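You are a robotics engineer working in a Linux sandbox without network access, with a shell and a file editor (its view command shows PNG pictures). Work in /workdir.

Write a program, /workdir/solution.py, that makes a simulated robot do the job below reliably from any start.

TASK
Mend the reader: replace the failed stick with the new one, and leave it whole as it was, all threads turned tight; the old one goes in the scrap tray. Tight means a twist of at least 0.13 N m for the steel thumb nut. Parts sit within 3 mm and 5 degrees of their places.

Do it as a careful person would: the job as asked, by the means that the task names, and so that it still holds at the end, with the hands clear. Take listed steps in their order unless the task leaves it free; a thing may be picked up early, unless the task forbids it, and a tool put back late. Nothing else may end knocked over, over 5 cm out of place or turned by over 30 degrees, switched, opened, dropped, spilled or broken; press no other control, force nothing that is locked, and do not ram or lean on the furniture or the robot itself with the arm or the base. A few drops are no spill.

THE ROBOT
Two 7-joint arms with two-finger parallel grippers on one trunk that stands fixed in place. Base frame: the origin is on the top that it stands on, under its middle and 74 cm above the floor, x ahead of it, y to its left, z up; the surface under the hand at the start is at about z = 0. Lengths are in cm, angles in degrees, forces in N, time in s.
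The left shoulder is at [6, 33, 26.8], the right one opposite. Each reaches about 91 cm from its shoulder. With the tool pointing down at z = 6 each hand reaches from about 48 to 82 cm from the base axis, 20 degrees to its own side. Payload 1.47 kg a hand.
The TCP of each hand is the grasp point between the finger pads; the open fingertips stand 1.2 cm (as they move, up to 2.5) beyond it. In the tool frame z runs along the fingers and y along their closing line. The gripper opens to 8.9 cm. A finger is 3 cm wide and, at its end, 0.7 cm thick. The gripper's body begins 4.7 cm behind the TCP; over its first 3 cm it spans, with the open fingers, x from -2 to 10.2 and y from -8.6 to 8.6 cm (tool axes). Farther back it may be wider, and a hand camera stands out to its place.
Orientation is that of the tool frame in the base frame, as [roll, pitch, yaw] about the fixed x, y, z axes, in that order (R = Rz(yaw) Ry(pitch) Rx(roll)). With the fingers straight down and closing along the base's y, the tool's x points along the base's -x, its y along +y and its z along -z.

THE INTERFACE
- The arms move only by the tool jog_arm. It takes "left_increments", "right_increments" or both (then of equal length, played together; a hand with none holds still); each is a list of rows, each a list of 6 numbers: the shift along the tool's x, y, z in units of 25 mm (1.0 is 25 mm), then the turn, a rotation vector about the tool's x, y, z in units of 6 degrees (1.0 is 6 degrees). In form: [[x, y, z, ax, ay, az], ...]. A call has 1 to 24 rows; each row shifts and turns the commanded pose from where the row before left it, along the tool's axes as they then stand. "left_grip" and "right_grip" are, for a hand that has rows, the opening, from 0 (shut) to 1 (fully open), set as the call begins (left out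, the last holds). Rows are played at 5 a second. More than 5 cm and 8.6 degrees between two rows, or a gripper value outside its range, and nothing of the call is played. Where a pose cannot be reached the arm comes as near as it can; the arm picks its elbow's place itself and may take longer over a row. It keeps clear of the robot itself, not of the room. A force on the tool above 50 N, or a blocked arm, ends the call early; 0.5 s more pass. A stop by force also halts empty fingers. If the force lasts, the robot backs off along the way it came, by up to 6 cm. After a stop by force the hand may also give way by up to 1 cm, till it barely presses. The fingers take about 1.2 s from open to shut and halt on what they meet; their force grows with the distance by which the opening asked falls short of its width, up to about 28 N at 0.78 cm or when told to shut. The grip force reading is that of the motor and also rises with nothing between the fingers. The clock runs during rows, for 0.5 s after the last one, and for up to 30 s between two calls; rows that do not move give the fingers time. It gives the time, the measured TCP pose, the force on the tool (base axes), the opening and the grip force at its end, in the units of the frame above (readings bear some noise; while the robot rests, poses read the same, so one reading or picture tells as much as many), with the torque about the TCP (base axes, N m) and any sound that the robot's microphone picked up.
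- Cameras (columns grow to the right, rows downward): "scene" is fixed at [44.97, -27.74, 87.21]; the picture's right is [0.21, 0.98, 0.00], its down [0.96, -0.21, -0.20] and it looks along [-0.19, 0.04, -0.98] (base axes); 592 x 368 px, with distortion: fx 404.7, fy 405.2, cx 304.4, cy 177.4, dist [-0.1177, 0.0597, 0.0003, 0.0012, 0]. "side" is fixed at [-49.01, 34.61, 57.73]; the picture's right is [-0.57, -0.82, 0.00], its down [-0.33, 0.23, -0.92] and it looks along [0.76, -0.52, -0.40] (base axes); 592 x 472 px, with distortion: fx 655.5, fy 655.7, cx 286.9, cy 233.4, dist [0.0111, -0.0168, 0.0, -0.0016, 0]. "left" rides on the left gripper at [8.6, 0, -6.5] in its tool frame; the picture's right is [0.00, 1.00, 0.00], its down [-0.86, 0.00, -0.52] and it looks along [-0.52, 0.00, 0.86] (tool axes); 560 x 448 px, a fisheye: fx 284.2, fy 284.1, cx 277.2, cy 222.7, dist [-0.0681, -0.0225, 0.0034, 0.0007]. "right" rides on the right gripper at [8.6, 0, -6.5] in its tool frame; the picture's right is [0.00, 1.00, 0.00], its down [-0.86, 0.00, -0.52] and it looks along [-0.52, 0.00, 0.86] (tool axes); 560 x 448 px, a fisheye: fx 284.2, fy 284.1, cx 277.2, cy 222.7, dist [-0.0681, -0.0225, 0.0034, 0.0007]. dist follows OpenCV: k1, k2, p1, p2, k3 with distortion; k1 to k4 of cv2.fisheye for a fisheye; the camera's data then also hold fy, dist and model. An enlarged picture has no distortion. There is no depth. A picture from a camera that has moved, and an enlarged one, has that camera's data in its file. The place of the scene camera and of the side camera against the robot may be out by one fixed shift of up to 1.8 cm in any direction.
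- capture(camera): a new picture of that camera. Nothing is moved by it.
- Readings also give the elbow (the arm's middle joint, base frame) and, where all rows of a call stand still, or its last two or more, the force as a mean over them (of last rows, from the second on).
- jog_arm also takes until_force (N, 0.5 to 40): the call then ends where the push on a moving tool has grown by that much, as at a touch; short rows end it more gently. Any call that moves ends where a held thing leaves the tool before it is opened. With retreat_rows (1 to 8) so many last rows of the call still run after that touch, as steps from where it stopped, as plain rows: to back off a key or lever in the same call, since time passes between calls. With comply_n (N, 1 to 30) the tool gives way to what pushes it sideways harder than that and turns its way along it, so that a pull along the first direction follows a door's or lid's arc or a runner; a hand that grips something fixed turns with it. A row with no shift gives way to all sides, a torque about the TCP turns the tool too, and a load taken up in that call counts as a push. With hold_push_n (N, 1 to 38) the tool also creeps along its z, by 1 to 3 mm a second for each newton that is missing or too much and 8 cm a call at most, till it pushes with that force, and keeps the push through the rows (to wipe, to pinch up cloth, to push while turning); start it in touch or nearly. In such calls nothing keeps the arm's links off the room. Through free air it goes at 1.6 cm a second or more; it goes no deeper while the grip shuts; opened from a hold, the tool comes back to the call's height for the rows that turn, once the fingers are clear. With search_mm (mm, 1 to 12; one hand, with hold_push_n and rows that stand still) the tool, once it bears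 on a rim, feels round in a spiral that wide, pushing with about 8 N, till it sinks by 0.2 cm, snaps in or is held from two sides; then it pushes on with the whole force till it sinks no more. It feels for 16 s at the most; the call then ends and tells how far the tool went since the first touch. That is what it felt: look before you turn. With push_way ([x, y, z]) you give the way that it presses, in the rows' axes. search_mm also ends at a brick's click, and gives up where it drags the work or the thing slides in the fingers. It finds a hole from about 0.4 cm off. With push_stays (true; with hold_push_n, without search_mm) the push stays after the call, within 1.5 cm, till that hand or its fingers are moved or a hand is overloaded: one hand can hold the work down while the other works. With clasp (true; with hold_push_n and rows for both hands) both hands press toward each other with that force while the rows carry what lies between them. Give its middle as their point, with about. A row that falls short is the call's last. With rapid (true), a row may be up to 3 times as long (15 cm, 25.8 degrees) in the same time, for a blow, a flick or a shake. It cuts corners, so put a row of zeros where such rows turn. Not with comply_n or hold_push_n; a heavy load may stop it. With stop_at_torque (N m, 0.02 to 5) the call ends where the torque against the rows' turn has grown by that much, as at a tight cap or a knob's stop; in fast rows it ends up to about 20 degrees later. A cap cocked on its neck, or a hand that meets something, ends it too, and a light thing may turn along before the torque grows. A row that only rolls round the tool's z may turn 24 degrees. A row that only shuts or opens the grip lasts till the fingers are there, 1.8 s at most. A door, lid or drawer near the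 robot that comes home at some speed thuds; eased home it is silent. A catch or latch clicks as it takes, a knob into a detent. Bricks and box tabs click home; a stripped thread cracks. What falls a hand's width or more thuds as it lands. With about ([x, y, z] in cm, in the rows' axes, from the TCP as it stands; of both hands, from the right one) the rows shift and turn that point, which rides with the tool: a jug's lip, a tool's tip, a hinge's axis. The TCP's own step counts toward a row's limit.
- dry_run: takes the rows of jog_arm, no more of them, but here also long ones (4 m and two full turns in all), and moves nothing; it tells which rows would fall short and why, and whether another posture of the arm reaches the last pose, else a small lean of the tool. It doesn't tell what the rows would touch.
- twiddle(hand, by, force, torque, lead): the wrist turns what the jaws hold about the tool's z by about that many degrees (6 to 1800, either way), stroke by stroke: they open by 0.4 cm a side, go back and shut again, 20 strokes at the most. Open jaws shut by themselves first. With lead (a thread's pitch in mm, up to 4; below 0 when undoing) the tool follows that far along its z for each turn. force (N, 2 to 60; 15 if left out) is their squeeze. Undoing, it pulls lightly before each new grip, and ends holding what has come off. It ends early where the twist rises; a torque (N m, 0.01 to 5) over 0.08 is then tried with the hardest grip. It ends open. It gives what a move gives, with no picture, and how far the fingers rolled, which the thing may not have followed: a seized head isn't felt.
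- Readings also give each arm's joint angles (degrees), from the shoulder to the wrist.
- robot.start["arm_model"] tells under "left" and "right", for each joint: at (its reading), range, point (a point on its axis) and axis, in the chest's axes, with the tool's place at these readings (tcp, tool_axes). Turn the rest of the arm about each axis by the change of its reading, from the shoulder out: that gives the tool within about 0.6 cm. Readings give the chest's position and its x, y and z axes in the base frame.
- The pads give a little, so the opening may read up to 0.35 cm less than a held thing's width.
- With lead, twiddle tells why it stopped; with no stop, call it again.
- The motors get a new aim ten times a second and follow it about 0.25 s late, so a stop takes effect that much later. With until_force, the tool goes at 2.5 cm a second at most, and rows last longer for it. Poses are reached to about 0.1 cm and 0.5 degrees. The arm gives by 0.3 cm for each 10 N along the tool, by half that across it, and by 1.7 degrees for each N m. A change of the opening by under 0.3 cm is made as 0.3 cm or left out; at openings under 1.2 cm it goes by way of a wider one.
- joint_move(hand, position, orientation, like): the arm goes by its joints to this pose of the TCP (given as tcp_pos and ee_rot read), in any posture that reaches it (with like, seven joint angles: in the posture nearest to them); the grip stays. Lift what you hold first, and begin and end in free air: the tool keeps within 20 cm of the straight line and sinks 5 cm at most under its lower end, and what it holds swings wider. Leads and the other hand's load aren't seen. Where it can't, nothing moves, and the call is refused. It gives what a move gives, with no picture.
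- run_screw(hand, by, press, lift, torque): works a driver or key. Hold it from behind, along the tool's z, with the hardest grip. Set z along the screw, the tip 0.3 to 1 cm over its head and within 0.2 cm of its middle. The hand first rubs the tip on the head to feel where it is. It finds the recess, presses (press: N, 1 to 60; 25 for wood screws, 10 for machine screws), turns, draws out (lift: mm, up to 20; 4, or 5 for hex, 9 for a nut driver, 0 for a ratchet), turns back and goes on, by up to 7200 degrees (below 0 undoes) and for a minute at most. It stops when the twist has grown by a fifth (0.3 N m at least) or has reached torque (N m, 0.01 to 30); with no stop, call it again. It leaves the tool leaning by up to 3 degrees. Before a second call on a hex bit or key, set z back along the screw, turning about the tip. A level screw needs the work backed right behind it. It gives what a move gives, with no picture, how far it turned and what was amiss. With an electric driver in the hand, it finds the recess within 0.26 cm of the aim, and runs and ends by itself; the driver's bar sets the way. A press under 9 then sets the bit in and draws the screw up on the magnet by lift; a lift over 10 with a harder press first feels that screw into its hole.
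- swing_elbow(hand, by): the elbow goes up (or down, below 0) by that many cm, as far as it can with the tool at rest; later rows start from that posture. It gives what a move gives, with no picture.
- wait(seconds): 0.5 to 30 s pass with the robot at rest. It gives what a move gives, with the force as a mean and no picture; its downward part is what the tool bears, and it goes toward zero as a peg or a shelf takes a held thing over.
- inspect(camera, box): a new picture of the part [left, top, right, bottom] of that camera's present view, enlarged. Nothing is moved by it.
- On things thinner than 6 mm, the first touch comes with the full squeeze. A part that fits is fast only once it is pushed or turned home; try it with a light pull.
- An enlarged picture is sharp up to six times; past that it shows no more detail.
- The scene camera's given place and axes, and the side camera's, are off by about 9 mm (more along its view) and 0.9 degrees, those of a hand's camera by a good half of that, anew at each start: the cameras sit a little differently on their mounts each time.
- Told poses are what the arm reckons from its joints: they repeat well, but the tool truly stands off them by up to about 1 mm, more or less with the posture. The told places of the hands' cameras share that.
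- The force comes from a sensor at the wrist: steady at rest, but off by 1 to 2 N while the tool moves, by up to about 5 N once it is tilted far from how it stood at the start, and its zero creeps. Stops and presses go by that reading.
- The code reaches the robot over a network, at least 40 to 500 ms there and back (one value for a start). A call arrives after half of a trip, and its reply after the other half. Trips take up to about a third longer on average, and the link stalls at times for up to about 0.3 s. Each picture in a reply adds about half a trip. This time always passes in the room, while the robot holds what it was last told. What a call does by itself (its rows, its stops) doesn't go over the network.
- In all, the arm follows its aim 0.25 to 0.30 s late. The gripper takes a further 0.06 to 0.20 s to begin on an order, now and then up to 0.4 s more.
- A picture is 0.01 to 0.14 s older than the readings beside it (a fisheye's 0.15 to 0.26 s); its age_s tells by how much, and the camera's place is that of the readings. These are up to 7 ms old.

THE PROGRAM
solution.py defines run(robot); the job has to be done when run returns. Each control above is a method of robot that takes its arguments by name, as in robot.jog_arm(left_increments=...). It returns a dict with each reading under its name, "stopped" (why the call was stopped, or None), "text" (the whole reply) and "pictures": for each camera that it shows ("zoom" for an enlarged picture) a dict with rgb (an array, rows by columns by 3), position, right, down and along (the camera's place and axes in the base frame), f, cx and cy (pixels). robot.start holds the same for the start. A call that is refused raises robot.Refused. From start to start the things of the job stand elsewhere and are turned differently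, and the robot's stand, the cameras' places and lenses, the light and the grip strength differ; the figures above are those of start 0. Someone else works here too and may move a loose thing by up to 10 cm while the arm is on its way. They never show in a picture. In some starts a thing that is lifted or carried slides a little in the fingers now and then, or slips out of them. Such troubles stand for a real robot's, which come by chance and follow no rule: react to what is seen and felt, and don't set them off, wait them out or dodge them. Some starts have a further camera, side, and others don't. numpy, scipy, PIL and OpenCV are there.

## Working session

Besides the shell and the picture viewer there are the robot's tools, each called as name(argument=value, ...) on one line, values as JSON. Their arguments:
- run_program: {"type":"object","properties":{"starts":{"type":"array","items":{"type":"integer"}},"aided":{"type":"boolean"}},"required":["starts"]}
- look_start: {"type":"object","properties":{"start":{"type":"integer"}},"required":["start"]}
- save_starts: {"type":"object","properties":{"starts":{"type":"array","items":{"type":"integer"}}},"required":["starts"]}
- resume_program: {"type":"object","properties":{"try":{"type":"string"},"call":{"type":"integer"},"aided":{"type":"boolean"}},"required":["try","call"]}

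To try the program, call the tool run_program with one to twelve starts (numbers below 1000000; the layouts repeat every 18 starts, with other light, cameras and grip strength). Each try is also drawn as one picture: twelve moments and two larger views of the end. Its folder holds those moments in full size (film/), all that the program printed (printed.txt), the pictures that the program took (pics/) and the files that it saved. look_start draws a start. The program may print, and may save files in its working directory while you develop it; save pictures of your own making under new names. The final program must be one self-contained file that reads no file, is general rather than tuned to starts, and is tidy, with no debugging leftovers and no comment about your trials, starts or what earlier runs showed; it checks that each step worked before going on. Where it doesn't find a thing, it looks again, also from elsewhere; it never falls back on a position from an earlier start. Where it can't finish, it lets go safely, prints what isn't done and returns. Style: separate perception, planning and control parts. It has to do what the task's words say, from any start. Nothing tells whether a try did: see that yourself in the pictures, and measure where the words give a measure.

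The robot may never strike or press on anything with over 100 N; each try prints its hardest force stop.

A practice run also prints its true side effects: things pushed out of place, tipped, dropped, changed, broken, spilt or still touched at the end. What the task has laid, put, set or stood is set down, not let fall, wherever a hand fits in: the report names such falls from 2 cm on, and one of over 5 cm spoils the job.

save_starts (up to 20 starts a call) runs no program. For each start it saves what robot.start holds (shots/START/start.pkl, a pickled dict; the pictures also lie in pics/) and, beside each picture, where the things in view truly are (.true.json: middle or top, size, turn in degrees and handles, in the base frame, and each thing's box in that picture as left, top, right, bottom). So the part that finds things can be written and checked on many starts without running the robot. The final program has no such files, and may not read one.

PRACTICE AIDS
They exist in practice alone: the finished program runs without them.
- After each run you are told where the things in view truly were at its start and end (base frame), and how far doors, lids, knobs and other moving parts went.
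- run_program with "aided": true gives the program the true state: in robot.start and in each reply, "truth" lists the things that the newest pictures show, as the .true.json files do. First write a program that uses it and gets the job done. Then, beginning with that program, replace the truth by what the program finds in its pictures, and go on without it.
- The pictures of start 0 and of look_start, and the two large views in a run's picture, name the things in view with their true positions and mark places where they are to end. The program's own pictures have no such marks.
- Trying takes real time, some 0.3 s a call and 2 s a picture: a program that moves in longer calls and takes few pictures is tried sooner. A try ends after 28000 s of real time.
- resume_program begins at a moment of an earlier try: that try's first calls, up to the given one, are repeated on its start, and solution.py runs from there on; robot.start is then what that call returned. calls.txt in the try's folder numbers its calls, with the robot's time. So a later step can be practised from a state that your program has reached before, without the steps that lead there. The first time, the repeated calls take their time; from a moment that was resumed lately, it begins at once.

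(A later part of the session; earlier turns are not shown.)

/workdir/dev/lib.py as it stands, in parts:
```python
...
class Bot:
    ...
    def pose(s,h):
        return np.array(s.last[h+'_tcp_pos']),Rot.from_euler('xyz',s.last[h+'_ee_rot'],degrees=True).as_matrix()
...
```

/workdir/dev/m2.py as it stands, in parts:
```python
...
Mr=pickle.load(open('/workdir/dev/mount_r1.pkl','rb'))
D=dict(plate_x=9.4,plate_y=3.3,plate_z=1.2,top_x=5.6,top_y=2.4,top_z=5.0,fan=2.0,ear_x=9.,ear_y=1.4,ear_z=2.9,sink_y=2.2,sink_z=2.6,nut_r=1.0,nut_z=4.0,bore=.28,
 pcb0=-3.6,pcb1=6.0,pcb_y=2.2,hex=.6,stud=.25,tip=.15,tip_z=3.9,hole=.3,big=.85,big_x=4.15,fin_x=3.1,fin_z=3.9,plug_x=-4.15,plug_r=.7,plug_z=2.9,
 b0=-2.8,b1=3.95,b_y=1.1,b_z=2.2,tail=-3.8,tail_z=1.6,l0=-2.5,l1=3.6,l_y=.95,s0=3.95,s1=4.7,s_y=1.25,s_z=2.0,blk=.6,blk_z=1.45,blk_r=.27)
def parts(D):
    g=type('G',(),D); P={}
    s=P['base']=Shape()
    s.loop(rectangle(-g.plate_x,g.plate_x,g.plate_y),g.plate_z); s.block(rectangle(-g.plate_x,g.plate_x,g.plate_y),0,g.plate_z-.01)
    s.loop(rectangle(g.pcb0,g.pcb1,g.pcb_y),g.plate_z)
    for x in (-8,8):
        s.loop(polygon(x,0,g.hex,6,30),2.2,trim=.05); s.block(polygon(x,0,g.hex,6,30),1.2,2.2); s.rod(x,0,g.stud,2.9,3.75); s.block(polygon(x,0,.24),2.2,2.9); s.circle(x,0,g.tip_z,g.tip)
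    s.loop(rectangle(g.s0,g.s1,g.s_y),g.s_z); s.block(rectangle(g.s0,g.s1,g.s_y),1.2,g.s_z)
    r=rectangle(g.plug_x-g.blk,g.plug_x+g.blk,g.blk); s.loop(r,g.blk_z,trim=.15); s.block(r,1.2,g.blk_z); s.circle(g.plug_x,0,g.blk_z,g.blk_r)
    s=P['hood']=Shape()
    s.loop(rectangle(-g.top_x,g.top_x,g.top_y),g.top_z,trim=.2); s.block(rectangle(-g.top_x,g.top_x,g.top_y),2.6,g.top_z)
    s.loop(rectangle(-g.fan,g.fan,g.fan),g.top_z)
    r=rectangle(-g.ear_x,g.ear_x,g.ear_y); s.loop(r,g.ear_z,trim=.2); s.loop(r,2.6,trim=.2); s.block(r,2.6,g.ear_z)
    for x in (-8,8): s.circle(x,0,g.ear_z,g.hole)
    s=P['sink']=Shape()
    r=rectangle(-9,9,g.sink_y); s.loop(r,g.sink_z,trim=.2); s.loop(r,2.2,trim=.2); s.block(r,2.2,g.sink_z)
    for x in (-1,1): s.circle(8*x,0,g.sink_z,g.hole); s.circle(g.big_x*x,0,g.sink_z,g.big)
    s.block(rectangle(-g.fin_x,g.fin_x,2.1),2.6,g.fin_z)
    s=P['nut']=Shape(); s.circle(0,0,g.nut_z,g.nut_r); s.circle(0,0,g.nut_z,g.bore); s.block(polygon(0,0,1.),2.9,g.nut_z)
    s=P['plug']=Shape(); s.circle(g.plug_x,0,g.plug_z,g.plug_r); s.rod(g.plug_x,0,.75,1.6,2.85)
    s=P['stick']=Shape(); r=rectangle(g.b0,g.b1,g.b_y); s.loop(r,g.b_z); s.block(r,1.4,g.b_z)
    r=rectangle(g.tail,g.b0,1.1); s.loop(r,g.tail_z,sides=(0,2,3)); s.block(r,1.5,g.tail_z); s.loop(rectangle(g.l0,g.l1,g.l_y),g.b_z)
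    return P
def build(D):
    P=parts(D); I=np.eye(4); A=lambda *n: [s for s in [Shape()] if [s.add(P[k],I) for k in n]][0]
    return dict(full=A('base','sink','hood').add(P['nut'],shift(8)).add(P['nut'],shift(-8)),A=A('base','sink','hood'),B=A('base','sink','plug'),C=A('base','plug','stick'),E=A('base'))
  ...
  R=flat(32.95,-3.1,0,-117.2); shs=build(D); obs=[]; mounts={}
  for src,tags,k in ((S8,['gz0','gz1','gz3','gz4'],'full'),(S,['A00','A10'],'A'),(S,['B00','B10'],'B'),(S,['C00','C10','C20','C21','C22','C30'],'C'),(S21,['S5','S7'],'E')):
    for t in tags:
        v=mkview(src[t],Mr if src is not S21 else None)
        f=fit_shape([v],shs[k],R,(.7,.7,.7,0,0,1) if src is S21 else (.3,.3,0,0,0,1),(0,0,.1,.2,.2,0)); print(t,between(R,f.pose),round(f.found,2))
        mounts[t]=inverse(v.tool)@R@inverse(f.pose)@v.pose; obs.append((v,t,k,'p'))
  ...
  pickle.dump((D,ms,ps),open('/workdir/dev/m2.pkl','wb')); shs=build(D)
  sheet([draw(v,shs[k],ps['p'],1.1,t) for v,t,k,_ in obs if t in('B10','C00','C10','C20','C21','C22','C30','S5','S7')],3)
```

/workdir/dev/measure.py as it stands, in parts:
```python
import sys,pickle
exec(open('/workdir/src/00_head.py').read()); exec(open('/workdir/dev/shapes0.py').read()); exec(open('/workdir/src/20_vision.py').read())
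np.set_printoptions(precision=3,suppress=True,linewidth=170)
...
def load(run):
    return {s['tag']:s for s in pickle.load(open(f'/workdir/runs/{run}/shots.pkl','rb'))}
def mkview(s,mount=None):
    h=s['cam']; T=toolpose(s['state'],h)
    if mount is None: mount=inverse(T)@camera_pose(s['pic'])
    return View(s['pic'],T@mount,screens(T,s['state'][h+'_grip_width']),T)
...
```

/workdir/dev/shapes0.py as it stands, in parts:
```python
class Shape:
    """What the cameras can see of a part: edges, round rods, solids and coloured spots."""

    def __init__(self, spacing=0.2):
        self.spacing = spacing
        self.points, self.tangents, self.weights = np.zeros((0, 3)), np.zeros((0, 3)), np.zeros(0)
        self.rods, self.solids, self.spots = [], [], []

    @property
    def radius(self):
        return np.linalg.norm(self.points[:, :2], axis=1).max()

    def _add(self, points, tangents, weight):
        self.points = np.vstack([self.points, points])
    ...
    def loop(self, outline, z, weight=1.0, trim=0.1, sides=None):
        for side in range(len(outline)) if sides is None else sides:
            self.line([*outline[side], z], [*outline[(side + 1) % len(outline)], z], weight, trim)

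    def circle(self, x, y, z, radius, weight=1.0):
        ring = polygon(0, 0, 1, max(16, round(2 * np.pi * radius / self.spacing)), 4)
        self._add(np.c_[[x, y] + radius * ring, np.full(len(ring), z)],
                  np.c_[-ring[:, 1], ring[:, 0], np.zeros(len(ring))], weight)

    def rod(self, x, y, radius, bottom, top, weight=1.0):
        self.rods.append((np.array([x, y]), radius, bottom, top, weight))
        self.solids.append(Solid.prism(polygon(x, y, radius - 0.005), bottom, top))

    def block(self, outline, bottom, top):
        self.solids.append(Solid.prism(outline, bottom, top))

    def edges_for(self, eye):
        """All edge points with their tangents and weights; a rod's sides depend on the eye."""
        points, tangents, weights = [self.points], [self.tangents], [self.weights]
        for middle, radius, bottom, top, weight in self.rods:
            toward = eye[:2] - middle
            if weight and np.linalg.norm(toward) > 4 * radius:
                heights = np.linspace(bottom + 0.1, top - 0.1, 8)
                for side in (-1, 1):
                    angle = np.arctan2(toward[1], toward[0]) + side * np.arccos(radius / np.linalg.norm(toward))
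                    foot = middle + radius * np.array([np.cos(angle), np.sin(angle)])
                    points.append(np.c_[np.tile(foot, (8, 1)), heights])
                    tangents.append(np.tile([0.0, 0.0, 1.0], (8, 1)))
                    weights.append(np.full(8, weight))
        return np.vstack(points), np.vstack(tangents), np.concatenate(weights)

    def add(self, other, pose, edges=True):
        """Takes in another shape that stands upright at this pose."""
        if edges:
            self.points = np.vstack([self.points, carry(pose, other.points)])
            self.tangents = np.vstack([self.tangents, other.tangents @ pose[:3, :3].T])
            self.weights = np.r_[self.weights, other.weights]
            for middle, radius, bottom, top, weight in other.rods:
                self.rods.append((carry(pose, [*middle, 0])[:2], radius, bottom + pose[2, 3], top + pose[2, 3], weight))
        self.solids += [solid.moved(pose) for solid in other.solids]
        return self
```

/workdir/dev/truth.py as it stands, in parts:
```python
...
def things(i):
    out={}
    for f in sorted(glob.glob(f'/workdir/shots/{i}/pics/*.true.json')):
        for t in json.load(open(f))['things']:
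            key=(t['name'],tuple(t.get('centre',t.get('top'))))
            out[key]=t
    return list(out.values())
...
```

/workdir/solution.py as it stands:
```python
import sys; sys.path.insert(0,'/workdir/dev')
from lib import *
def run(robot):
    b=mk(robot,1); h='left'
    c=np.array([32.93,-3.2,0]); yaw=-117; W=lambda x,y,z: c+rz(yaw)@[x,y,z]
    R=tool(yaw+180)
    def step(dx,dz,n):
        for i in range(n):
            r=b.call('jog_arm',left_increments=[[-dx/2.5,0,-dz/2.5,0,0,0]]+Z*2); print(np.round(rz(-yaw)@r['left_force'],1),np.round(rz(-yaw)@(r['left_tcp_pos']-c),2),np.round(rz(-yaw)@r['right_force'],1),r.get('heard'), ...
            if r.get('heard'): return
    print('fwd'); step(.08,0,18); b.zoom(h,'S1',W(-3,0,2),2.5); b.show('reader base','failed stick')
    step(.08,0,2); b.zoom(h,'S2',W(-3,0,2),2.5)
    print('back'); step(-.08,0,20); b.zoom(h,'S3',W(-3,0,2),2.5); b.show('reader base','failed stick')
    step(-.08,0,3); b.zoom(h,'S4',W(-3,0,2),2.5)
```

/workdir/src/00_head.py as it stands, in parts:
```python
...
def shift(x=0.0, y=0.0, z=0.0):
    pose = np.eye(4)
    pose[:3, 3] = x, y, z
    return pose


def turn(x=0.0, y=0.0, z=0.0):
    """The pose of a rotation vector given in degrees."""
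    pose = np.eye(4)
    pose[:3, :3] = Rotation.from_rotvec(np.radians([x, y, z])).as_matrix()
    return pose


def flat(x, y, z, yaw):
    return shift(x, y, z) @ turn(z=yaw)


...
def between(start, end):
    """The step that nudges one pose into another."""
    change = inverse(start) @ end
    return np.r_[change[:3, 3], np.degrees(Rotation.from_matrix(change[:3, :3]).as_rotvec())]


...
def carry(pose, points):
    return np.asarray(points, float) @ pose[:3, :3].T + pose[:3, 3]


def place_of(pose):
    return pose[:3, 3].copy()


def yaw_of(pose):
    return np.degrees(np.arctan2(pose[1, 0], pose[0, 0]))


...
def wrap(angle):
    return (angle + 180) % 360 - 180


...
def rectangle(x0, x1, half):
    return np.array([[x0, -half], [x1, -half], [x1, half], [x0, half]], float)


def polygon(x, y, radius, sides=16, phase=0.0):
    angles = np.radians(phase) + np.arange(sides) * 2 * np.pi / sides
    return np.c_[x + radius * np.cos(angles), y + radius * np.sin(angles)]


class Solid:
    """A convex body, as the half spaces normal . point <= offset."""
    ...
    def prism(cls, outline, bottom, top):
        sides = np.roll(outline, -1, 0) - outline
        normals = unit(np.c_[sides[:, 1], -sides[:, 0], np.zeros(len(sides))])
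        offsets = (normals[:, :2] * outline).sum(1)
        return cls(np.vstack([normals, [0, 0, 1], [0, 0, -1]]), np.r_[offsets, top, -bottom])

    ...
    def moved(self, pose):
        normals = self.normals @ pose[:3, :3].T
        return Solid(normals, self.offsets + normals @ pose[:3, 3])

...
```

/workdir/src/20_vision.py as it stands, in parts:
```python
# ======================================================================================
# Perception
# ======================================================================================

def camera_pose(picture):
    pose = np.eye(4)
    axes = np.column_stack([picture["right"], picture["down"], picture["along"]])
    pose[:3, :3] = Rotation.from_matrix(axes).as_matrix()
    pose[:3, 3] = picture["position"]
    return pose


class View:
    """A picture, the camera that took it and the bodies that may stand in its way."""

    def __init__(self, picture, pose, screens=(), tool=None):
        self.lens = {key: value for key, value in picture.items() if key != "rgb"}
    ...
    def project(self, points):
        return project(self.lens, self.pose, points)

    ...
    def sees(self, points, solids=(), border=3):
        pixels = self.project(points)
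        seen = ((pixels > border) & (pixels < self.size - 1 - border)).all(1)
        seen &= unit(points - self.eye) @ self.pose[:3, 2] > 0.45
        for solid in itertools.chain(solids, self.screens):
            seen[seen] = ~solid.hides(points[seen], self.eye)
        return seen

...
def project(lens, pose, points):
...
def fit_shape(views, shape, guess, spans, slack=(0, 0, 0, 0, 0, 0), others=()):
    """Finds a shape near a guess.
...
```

View /workdir/dev/m.png

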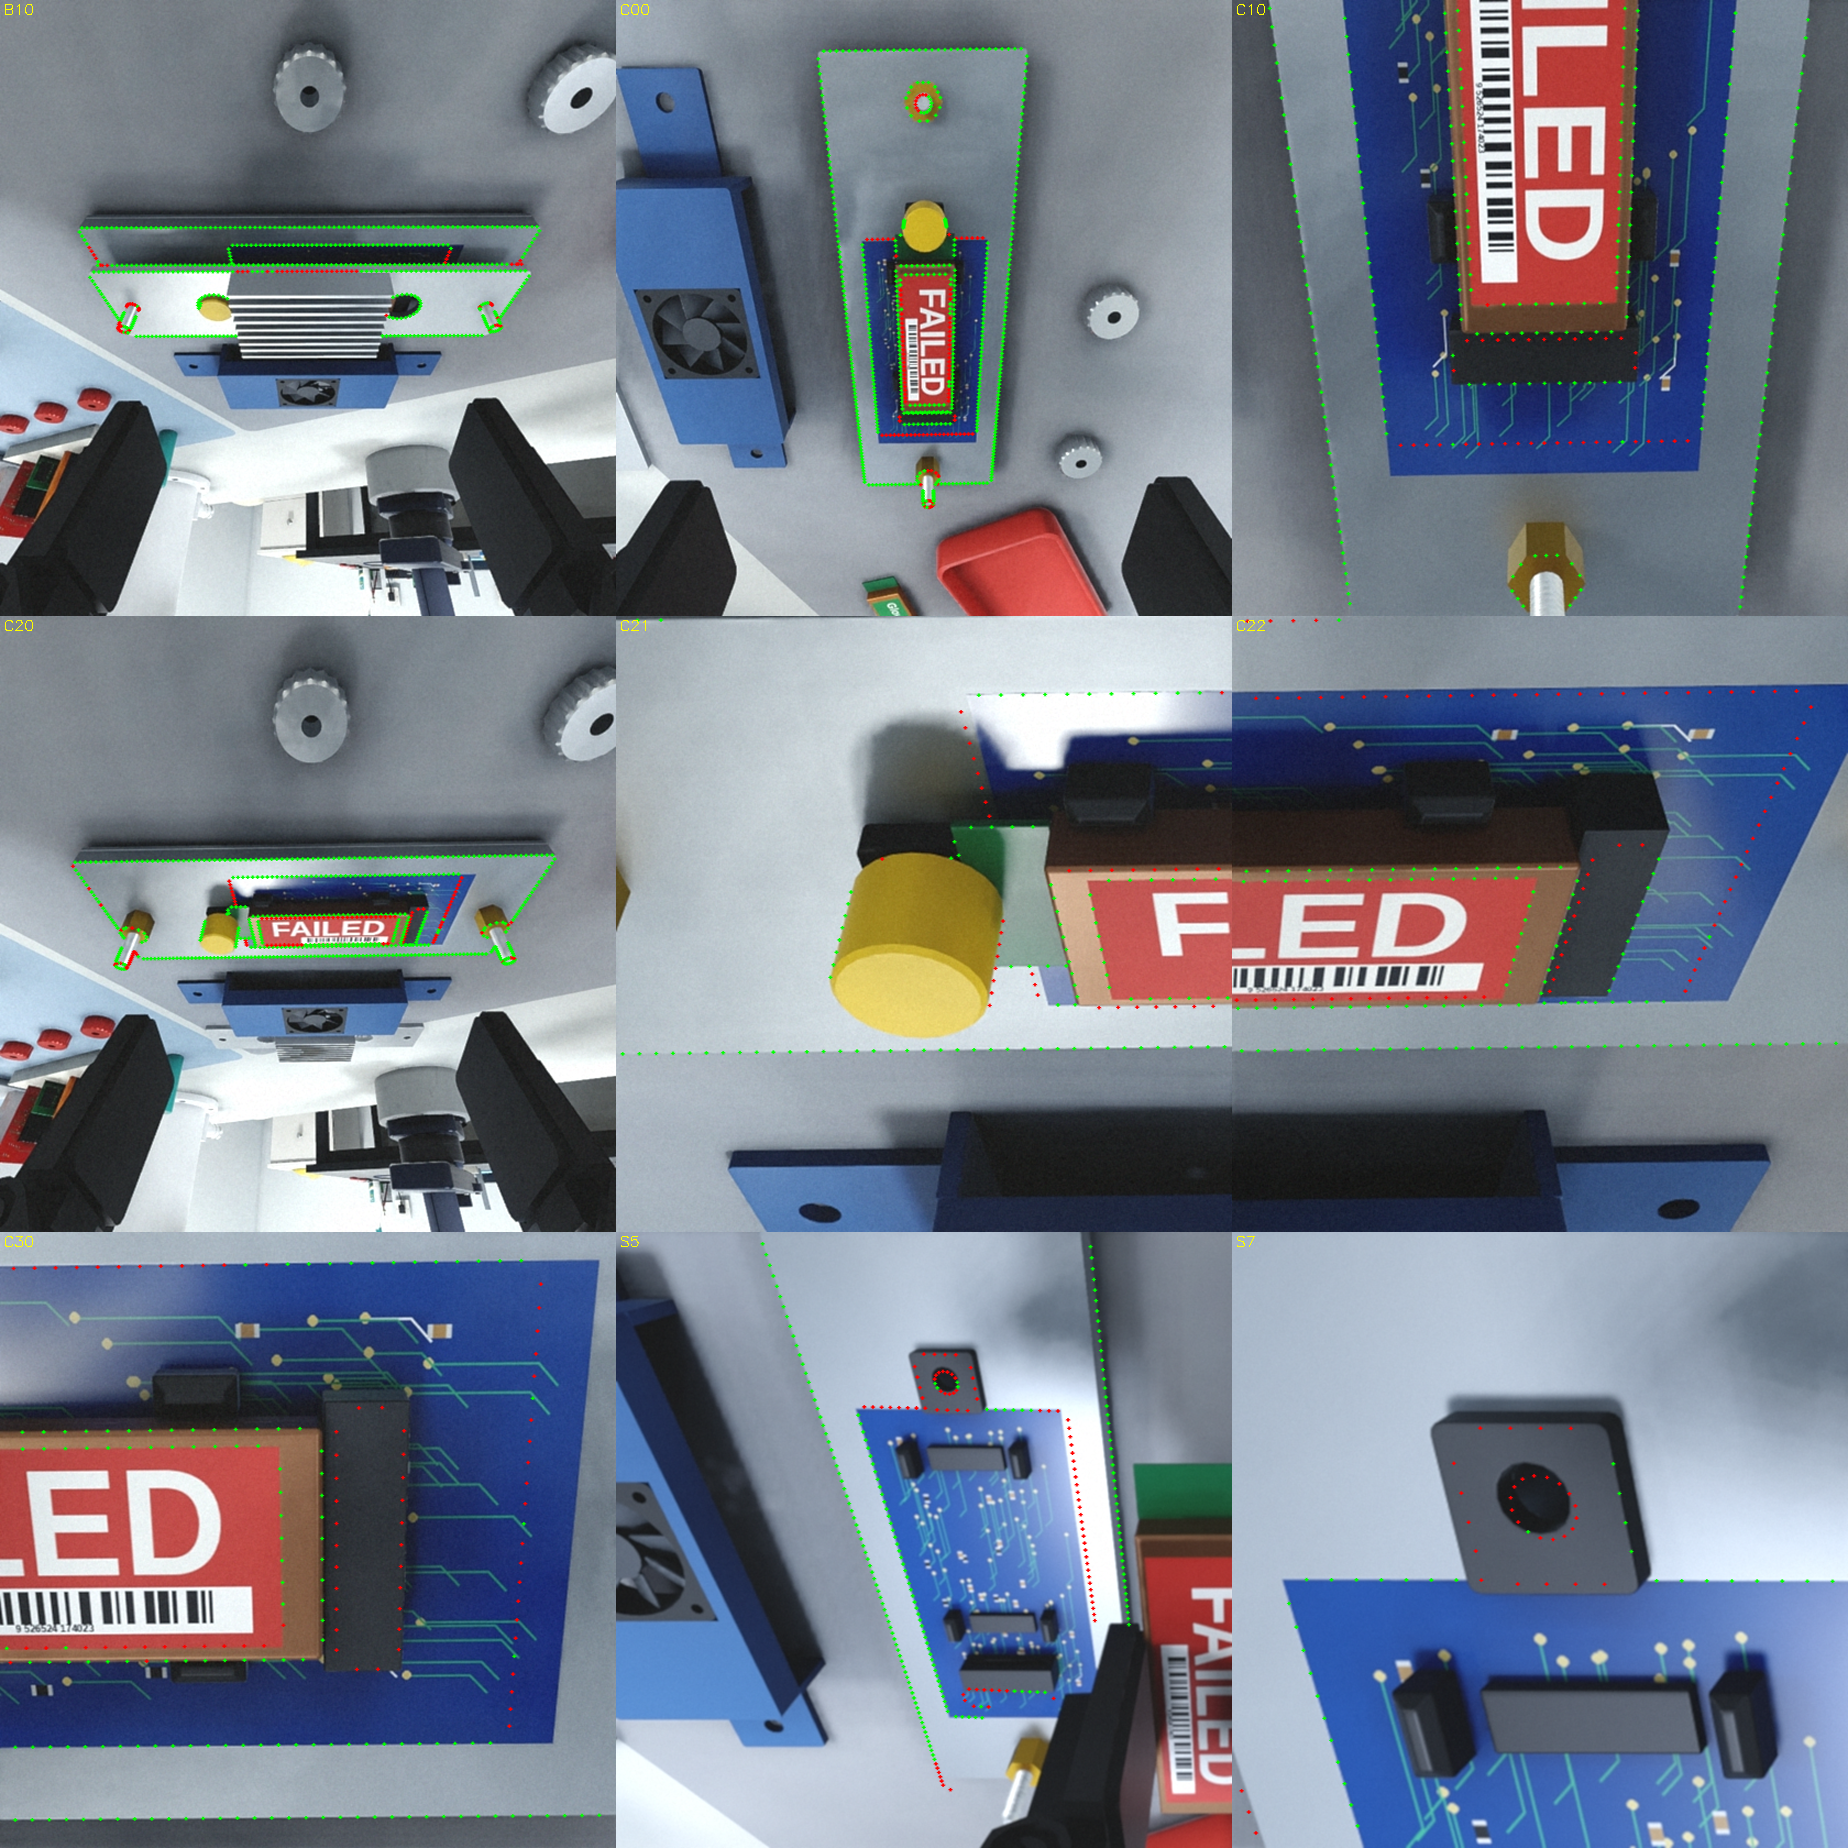

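```bash
cd /workdir; python3 - <<'EOF'
s=open('dev/m2.py').read()
s=s.replace("pcb0=-3.6,pcb1=6.0,pcb_y=2.2","pcb0=-3.4,pcb1=6.6,pcb_y=2.4").replace("top_x=5.6","top_x=5.55").replace("s0=3.95,s1=4.7,s_y=1.25","s0=4.0,s1=4.8,s_y=1.3").replace("b0=-2.8,b1=3.95","b0=-2.75,b1=4.0").replace("tail=-3.8","tail=-3.75").replace("l0=-2.5","l0=-2.4").replace("blk=.6,blk_z=1.45","blk=.7,blk_z=1.45").replace("plug_r=.7","plug_r=.68,plug_R=.75")
s=s.replace("s.rod(g.plug_x,0,.75,1.6,2.85)","s.rod(g.plug_x,0,g.plug_R,1.6,g.plug_z-.08)").replace("Shape()","Shape(.1537)")
s=s.replace("s.circle(x,0,g.tip_z,g.tip)","s.circle(x,0,3.9,g.tip)").replace("tip_z=3.9,","")
s=s.replace("(S21,['S5','S7'],'E')","(S21,['S5','S6','S7'],'E')").replace("(.7,.7,.7,0,0,1) if","(.7,.7,.7,0,0,1) if")
s=s.replace("v=mkview(src[t],Mr if src is not S21 else None)","v=mkview(src[t],Mr if src is not S21 else (mounts['S5'] if 'S5' in mounts else None))")
s=s.replace("f=fit_shape([v],shs[k],R,(.7,.7,.7,0,0,1) if src is S21 else","f=fit_shape([v],shs[k],R,(.7,.7,.7,0,0,1) if t=='S5' else")
s=s.replace("(S,['A00','A10'],'A'),(S,['B00','B10'],'B'),(S,['C00','C10',","(S,['A00','A01','A10'],'A'),(S,['B00','B01','B10'],'B'),(S,['C00','C01','C10',")
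s=s.replace("print(t,between(R,f.pose),round(f.found,2))","print(t,round(f.found,2),end=' ')").replace("('B10','C00','C10','C20','C21','C22','C30','S5','S7')","('B01','C01','C21','C22','S6','S7')")
open('dev/m2.py','w').write(s)
EOF
python3 dev/m2.py
```

```text
gz0 0.96 gz1 0.94 gz3 0.95 gz4 0.93 A00 0.93 A01 0.71 A10 0.93 B00 0.89 B01 0.71 B10 0.86 C00 0.88 C01 0.87 C10 0.99 C20 0.88 C21 0.78 C22 0.92 C30 0.97 S5 0.88 S6 0.94 S7 0.75 rms 0.28169720174428386
{'plate_y': '3.301(0.001)', 'plate_z': '1.182(0.004)', 'top_x': '5.555(0.003)', 'top_y': '2.400(0.002)', 'fan': '1.999(0.002)', 'ear_y': '1.400(0.002)', 'ear_z': '2.892(0.007)', 'sink_y': '2.201(0.002)', 'sink_z': '2.591(0.005)', 'nut_r': '1.018(0.003)', 'nut_z': '3.983(0.007)', 'bore': '0.281(0.004)', 'pcb0': '-3.404(0.004)', 'pcb1': '6.602(0.006)', 'pcb_y': '2.402(0.001)', 'hex': '0.603(0.003)', 'stud': '0.250(0.005)', 'tip': '0.182(0.003)', 'hole': '0.294(0.003)', 'big': '0.845(0.003)', 'big_x': '4.196(0.005)', 'plug_x': '-4.201(0.004)', 'plug_r': '0.747(0.002)', 'plug_R': '0.748(0.002)', 'plug_z': '2.803(0.009)', 'b0': '-2.763(0.005)', 'b1': '3.996(0.006)', 'b_y': '1.095(0.002)', 'b_z': '2.179(0.005)', 'tail': '-3.770(0.009)', 'tail_z': '1.616(0.007)', 'l0': '-2.406(0.005)', 'l1': '3.609(0.007)', 'l_y': '0.954(0.002)', 's0': '4.006(0.007)', 's1': '4.817(0.007)', 's_y': '1.302(0.003)', 's_z': '1.919(0.007)', 'blk': '0.694(0.003)', 'blk_z': '1.517(0.011)', 'blk_r': '0.286(0.003)'}
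pose p [33.006 -3.102  0.   ] -117.19
```

View /workdir/dev/m.png

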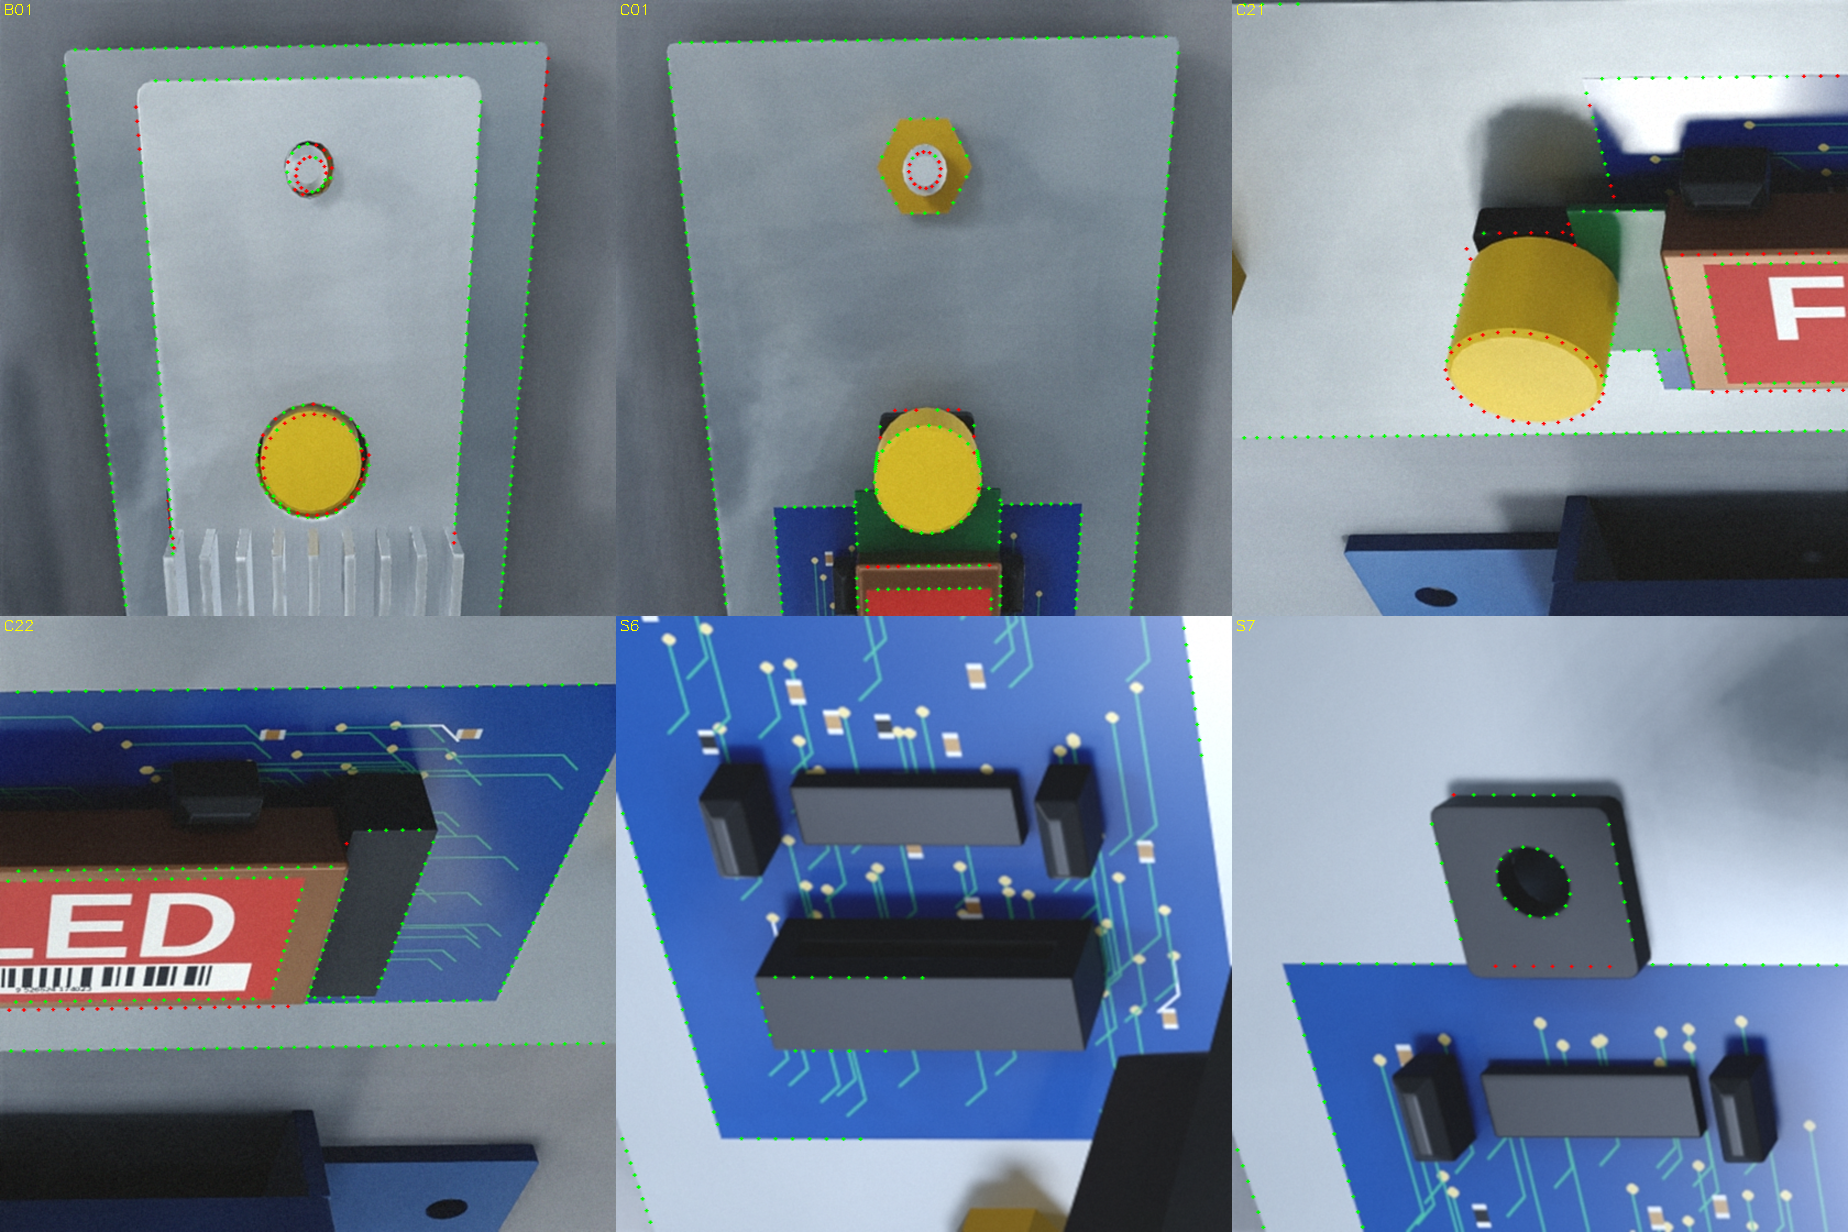

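```bash
cd /workdir
python3 - <<'EOF'
shape=open('dev/shapes0.py').read()
shape=shape.replace('''    def __init__(self, spacing=0.2):
        self.spacing = spacing
''','''    def __init__(self, face, repeat, spacing=0.2):
        self.face, self.repeat, self.spacing = face, repeat, spacing
''').replace('''edges, round rods, solids and coloured spots."""''','''edges, round rods, solids and coloured spots.

    face: the height of the face by which it is best known from above.
    repeat: the turn after which it looks the same, 0 for a round part.
    """''')
shape=shape.replace("self.rods, self.solids, self.spots = [], [], []","self.rods, self.blocks, self.solids, self.spots = [], [], [], {}")
shape=shape.replace("        self.solids.append(Solid.prism(polygon(x, y, radius - 0.005), bottom, top))\n","        self.block(polygon(x, y, radius - 0.005), bottom, top)\n")
shape=shape.replace('''    def block(self, outline, bottom, top):
''','''    def block(self, outline, bottom, top):
        self.blocks.append((outline, bottom, top))
''')
shape=shape.replace('''    def edges_for(self, eye):''','''    def slab(self, outline, bottom, top, trim=0.1):
        self.loop(outline, top, trim=trim)
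        self.block(outline, bottom, top)

    def paint(self, colour, xs, ys, z):
        spots = np.array(list(itertools.product(xs, ys, [z])), float)
        self.spots[colour] = np.vstack([self.spots.get(colour, np.zeros((0, 3))), spots])

    def corners(self):
        return np.vstack([np.c_[outline, np.full(len(outline), z)]
                          for outline, bottom, top in self.blocks for z in (bottom, top)])

    def edges_for(self, eye):''')
shape=shape[:shape.index("    def add(self, other")]+'''    def add(self, other, pose):
        """Takes in another shape that stands upright and unturned at this pose."""
        offset = place_of(pose)
        self.points = np.vstack([self.points, other.points + offset])
        self.tangents = np.vstack([self.tangents, other.tangents])
        self.weights = np.r_[self.weights, other.weights]
        self.rods += [(middle + offset[:2], radius, bottom + offset[2], top + offset[2], weight)
                      for middle, radius, bottom, top, weight in other.rods]
        for outline, bottom, top in other.blocks:
            self.block(outline + offset[:2], bottom + offset[2], top + offset[2])
        for colour, spots in other.spots.items():
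            self.spots[colour] = np.vstack([self.spots.get(colour, np.zeros((0, 3))), spots + offset])
        self.face = max(self.face, other.face + offset[2])
'''
head='''# ======================================================================================
# Part models.  Each part's frame lies under its middle, x along it; the reader's x
# points to the socket.
# ======================================================================================

STUD_X, STUD_TOP, PLATE_TOP = 8.0, 3.9, 1.2
NUTS = ("rear nut", "front nut")
SEATS = {"old stick": shift(0.6, 0, 1.4), "new stick": shift(0.6, 0, 1.4), "plug": shift(-4.2, 0, 1.62),
         "heat sink": shift(z=2.2), "hood": shift(z=2.6),
         "rear nut": shift(-STUD_X, 0, 2.9), "front nut": shift(STUD_X, 0, 2.9)}
THREAD_LENGTH = 0.5     # a nut that has run off its thread rests this much above its seat
STICK_TRAVEL = 0.57     # a stick lifts out this far behind its seat
NUT_HEIGHT, STICK_HEIGHT, PIN_LENGTH, TRAY_FLOOR = 1.1, 0.8, 0.8, 0.4


'''
tail='''

def base_shape():
    shape = Shape(PLATE_TOP, 360)
    shape.slab(rectangle(-9.4, 9.4, 3.3), 0, PLATE_TOP - 0.01)
    shape.loop(rectangle(-3.4, 6.6, 2.4), PLATE_TOP)
    shape.slab(rectangle(4.0, 4.8, 1.3), PLATE_TOP, 1.92)
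    shape.paint("blue", np.linspace(-2.5, 6, 6), (-1.9, 1.9), PLATE_TOP)
    for x in (-STUD_X, STUD_X):
        shape.slab(polygon(x, 0, 0.6, 6, 30), PLATE_TOP, 2.2, trim=0.05)
        shape.rod(x, 0, 0.25, 2.2, STUD_TOP - 0.15)
        shape.block(polygon(x, 0, 0.17), STUD_TOP - 0.15, STUD_TOP)
    return shape


def sink_shape():
    shape = Shape(0.4, 180)
    shape.slab(rectangle(-9, 9, 2.2), 0, 0.4, trim=0.25)
    shape.loop(rectangle(-9, 9, 2.2), 0, 0.3, trim=0.25)
    shape.loop(rectangle(-3.1, 3.1, 2.15), 1.7, 0.5, sides=(0, 2))
    shape.block(rectangle(-3.1, 3.1, 2.15), 0.4, 1.7)
    for side in (-1, 1):
        shape.circle(side * STUD_X, 0, 0.4, 0.295)
        shape.circle(side * 4.2, 0, 0.4, 0.85)
    shape.paint("grey", (-7, -6, 6, 7), (-1.5, 1.5), 0.4)
    return shape


def hood_shape():
    shape = Shape(2.4, 180)
    shape.slab(rectangle(-5.55, 5.55, 2.4), 0, 2.4, trim=0.2)
    shape.loop(rectangle(-2, 2, 2), 2.4)
    shape.slab(rectangle(-9, 9, 1.4), 0, 0.3, trim=0.2)
    shape.loop(rectangle(-9, 9, 1.4), 0, 0.3, trim=0.2)
    for side in (-1, 1):
        shape.circle(side * STUD_X, 0, 0.3, 0.295)
    shape.paint("blue", (-4.8, -3.8, -2.8, 2.8, 3.8, 4.8), (-1.6, 0, 1.6), 2.4)
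    shape.paint("dark", (-1.3, 0, 1.3), (-1.3, 0, 1.3), 2.4)
    return shape


def nut_shape():
    shape = Shape(NUT_HEIGHT, 0, spacing=0.1)
    shape.circle(0, 0, NUT_HEIGHT, 1.02, 0.5)
    shape.circle(0, 0, NUT_HEIGHT, 0.28)
    shape.block(polygon(0, 0, 1.0), 0, NUT_HEIGHT)
    shape.paint("grey", (-0.5, 0.5), (-0.5, 0.5), NUT_HEIGHT)
    return shape


def plug_shape():
    shape = Shape(1.25, 0, spacing=0.1)
    shape.circle(0, 0, 1.21, 0.735, 0.5)
    shape.circle(0, 0, 0, 0.75, 0.5)
    shape.rod(0, 0, 0.75, 0, 1.2)
    shape.block(polygon(0, 0, 0.22), -PIN_LENGTH, 0)
    shape.paint("yellow", (-0.3, 0, 0.3), (-0.3, 0, 0.3), 1.25)
    return shape


def stick_shape(label):
    shape = Shape(STICK_HEIGHT, 360, spacing=0.15)
    shape.slab(rectangle(-3.37, 3.4, 1.1), 0, STICK_HEIGHT - 0.01)
    shape.loop(rectangle(-3.0, 3.0, 0.95), STICK_HEIGHT - 0.01)
    shape.loop(rectangle(-4.38, -3.37, 1.1), 0.22, sides=(0, 2, 3))
    shape.block(rectangle(-4.38, -3.37, 1.1), 0.1, 0.22)
    shape.block(rectangle(3.4, 3.82, 0.95), 0.1, 0.22)
    shape.paint(label, (-2.75, 2.75), (-0.6, 0, 0.6), STICK_HEIGHT)
    shape.paint("green", (-4.2, -3.9), (-0.7, 0, 0.7), 0.22)
    return shape


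def tray_shape():
    shape = Shape(2.2, 180, spacing=0.3)
    shape.loop(rectangle(-6.5, 6.5, 3.75), 2.2, trim=1.0)
    shape.block(rectangle(-6.3, 6.3, 3.55), 0, TRAY_FLOOR)
    for side in (-1, 1):
        shape.block(rectangle(-6.4, 6.4, 0.15) + [0, side * 3.5], 0, 2.1)
        shape.block(rectangle(-0.15, 0.15, 3.6) + [side * 6.25, 0], 0, 2.1)
    shape.paint("red", np.linspace(-5.5, 5.5, 6), (-2.8, 2.8), 2.2)
    shape.paint("red", (-5.5, 5.5), (-1, 1), 2.2)
    return shape


SHAPES = {"reader": base_shape(), "heat sink": sink_shape(), "hood": hood_shape(), "plug": plug_shape(),
          "rear nut": nut_shape(), "front nut": nut_shape(), "tray": tray_shape(),
          "old stick": stick_shape("red"), "new stick": stick_shape("green")}


def reader_shape(fitted):
    """The base with these parts in their seats."""
    shape = base_shape()
    for name in fitted:
        shape.add(SHAPES[name], SEATS[name])
    return shape


def finger_reach(opening):
    """How far the fingertips stand beyond the TCP."""
    return np.sqrt(5.5 ** 2 - (opening / 2 - 0.9) ** 2) - 3.0


def hand_boxes(opening):
    """The hand as boxes (x, y, z) in the tool frame: four for the fingers, then the rest."""
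    tip, half = finger_reach(opening), opening / 2
    knuckle = 5.3 + 0.38 * opening
    boxes = []
    for side in (-1, 1):
        boxes.append(((-1.6, 1.6), sorted((side * half, side * (half + 0.75))), (tip - 4.7, tip)))
        boxes.append(((-0.9, 0.9), sorted((side * half, side * (half + 1.6))), (tip - 4.7, tip - 1.15)))
    return boxes + [((-1.8, 1.8), (-half - 2.2, half + 2.2), (-5.0, tip - 3.8)),
                    ((-1.8, 1.8), (-knuckle, knuckle), (-8.5, -4.0)),
                    ((-2.9, 2.9), (-5.2, 5.2), (-8.5, -4.7)),
                    ((-3.8, 3.8), (-5.3, 5.3), (-18.5, -8.5)),
                    ((-5.7, -3.4), (-2.2, 2.2), (-12.7, -8.5)),
                    ((3.8, 8.0), (-0.6, 0.6), (-14.0, -8.5)),
                    ((7.4, 11.2), (-1.8, 1.8), (-10.5, -6.8)),
                    ((-3.9, 3.9), (-3.9, 3.9), (-29.5, -18.5))]


def hand_solids(tool, opening):
    return [Solid.box(*box).moved(tool) for box in hand_boxes(opening)]


def hand_points(opening, spacing):
    """Points along the edges of the hand's boxes."""
    points = []
    for box in hand_boxes(opening):
        axes = [np.linspace(low, high, int((high - low) / spacing) + 2) for low, high in box]
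        grid = np.array(list(itertools.product(*axes)))
        outer = sum(np.isin(grid[:, k], box[k]) * 1 for k in range(3))
        points.append(grid[outer >= 2])
    return np.vstack(points)


'''
open('src/10_parts.py','w').write(head+shape+tail)
EOF
cat > src/25_search.py <<'EOF'
def ramp(values, low, high):
    return np.clip((values - low) / (high - low), 0, 1)


def likeness(colours, name):
    """How well an array of RGB values, rows by columns by 3, has the named colour."""
    hue, saturation, value = cv2.split(cv2.cvtColor(colours.astype(np.float32) / 255, cv2.COLOR_RGB2HSV))
    if name == "dark":
        return ramp(value, 0.5, 0.35) * ramp(saturation * value, 0.2, 0.12)
    if name == "grey":
        return ramp(saturation, 0.35, 0.2) * ramp(value, 0.1, 0.2)
    middle, spread, least = {"blue": (220, 18, 0.42), "red": (358, 14, 0.3),
                             "green": (140, 28, 0.22), "yellow": (48, 12, 0.3)}[name]
    return ramp(np.abs(wrap(hue - middle)), spread + 8, spread) * ramp(saturation, least - 0.08, least + 0.08)


def colour_match(view, shape, pose, others=()):
    """How well the shape's spots that are in view have their colours, from 0 to 1."""
    solids = [solid.moved(pose) for solid in shape.solids] + list(others)
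    scores = []
    for colour, spots in shape.spots.items():
        points = carry(pose, spots + [0, 0, 0.02])
        points = points[view.sees(points, solids)]
        if len(points):
            scores.append(likeness(view.colours(view.project(points)[None]), colour)[0])
    return np.concatenate(scores).mean() if scores else 0.0


class Grid:
    """A lattice of places on a level plane; rows run along y and columns along x."""

    def __init__(self, low, high, step):
        self.low, self.step = np.array(low[:2], float), step
        self.xs, self.ys = (np.arange(low[k], high[k], step) for k in (0, 1))
        self.shape = len(self.ys), len(self.xs)

    def points(self, z=0.0):
        x, y = np.meshgrid(self.xs, self.ys)
        return np.dstack([x, y, np.full(x.shape, z)])

    def cells(self, points):
        return (points[..., :2] - self.low) / self.step

    def read(self, values, points):
        cells = np.rint(self.cells(points)).astype(int)
        return values[np.clip(cells[..., 1], 0, self.shape[0] - 1), np.clip(cells[..., 0], 0, self.shape[1] - 1)]

    def fill(self, values, points, value):
        """Sets the cells under the points' convex hull."""
        hull = cv2.convexHull(np.rint(16 * self.cells(points)).astype(np.int32))
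        cv2.fillConvexPoly(values, hull, float(value), shift=4)

    def disc(self, radius):
        size = 2 * int(round(radius / self.step)) + 1
        return cv2.getStructuringElement(cv2.MORPH_ELLIPSE, (size, size))

    def picture(self, view, z):
        """The view's colours on the plane at this height, and where the view shows that plane."""
        points = self.points(z)
        seen = view.sees(points.reshape(-1, 3)).reshape(self.shape)
        return view.colours(view.project(points)), seen


def search(view, shape, z, middle, reach, count=3):
    """The likeliest poses of a shape that lies level at height z, anywhere within reach."""
    step = 0.1 if shape.radius < 2 else 0.2 if shape.radius < 6 else 0.3
    margin = int(shape.radius / step) + 3
    half = reach + margin * step
    grid = Grid(np.array(middle[:2]) - half, np.array(middle[:2]) + half, step)
    colours, seen = grid.picture(view, z + shape.face)
    dx, dy = (cv2.Sobel(colours, cv2.CV_32F, *order, scale=1 / 8) for order in ((1, 0), (0, 1)))
    energy = (dx * dx + dy * dy).mean(2) + 1e-6
    gain = seen / energy * np.sqrt(energy) / (np.sqrt(energy) + 4)
    doubled = [cv2.GaussianBlur((gain * part.mean(2)).astype(np.float32), (0, 0), 0.8)
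               for part in (dx * dx - dy * dy, 2 * dx * dy)]
    tints = {name: (likeness(colours, name) * seen).astype(np.float32) for name in shape.spots}

    def on_face(points):
        return np.abs(points[:, 2] - shape.face) < 0.7

    edges = np.flatnonzero(on_face(shape.points))
    edges = edges[np.linspace(0, len(edges) - 1, min(len(edges), 70)).astype(int)]
    spots = [(name, spot) for name, points in shape.spots.items() for spot in points[on_face(points)]]
    rows, columns = grid.shape[0] - 2 * margin, grid.shape[1] - 2 * margin

    def window(values, point):
        column, row = np.rint(point[:2] / step).astype(int) + margin
        return values[row:row + rows, column:column + columns]

    best, best_yaw = np.full((rows, columns), -9.0), np.zeros((rows, columns))
    for yaw in np.arange(0, max(shape.repeat, 1), 4 if shape.radius > 6 else 8):
        rotation = turn(z=yaw)
        score = np.zeros((rows, columns), np.float32)
        for point, tangent in zip(carry(rotation, shape.points[edges]), carry(rotation, shape.tangents[edges])):
            angle = 2 * np.arctan2(tangent[0], -tangent[1])
            score += window(doubled[0], point) * np.float32(np.cos(angle) / len(edges))
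            score += window(doubled[1], point) * np.float32(np.sin(angle) / len(edges))
        for name, spot in spots:
            score += window(tints[name], carry(rotation, spot)) * np.float32(0.6 / len(spots))
        best_yaw[score > best] = yaw
        best = np.maximum(best, score)
    poses = []
    for _ in range(count):
        row, column = np.unravel_index(best.argmax(), best.shape)
        poses.append(flat(grid.xs[column + margin], grid.ys[row + margin], z, best_yaw[row, column]))
        cv2.circle(best, (int(column), int(row)), int(2 / step), -9.0, -1)
    return poses


def identify(view, shape, guess, others=()):
    """Fits a shape at a rough pose, either way round, and rates it from 0 to 1."""
    spans = (0.7, 0.7, 0, 0, 0, 5 if shape.repeat else 0)
    starts = [guess]
    if shape.repeat == 360:
        middle = (shape.points[:, 0].min() + shape.points[:, 0].max()) / 2
        starts += [guess @ turn(z=180), guess @ shift(2 * middle) @ turn(z=180)][:2 if abs(middle) > 0.2 else 1]
    rated = []
    for start in starts:
        fit = fit_shape([view], shape, start, spans, others=others)
        rated.append((fit.found * colour_match(view, shape, fit.pose, others) * min(1, fit.seen / 0.4), fit))
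    return max(rated, key=lambda pair: pair[0])


EOF
cat > dev/t_search.py <<'EOF'
import sys,pickle,time,glob
for f in sorted(glob.glob('/workdir/src/[0-2]*.py')): exec(open(f).read())
sys.path.insert(0,'/workdir/dev'); from truth import things
np.set_printoptions(precision=2,suppress=True,linewidth=170)
for i in range(18):
    s=pickle.load(open(f'/workdir/shots/{i}/start.pkl','rb')); T={t['name']:t for t in things(i) if 'centre' in t}
    p=s['pictures']['scene']; v=View(p,camera_pose(p)); out=[]; t0=time.time()
    for name,tn,z in (('hood','fan hood',2.6),('tray','scrap tray',0),('new stick','new stick',0)):
        C=search(v,SHAPES[name],z,(32,-20),45); R=[identify(v,SHAPES[name],c) for c in C]
        t=T[tn]; d=[np.linalg.norm(place_of(f.pose)[:2]-t['centre'][:2]) for _,f in R]
        out.append(name+' '+' '.join(f'{r:.2f}/{dd:.0f}' for (r,_),dd in zip(R,d))+f' yaw {wrap(yaw_of(R[0][1].pose)-t["yaw"]):.0f}')
    print(i,' | '.join(out),round(time.time()-t0,1))
EOF
python3 dev/t_search.py
```

```text
0 hood 0.83/2 0.42/4 0.14/32 yaw -180 | tray 0.95/2 0.77/2 0.47/0 yaw 0 | new stick 0.35/2 0.00/39 0.00/38 yaw -85 1.7
1 hood 0.80/3 0.44/3 0.07/4 yaw -179 | tray 0.99/3 0.77/2 0.55/4 yaw -179 | new stick 0.50/3 0.48/3 0.00/48 yaw -89 1.6
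2 hood 0.72/2 0.47/3 0.15/25 yaw 180 | tray 0.94/2 0.68/2 0.55/3 yaw 180 | new stick 0.40/3 0.31/1 0.36/4 yaw 97 1.6Traceback (most recent call last):
  File "/workdir/dev/t_search.py", line 10, in <module>
    t=T[tn]; d=[np.linalg.norm(place_of(f.pose)[:2]-t['centre'][:2]) for _,f in R]
      ~^^^^
KeyError: 'scrap tray'
```

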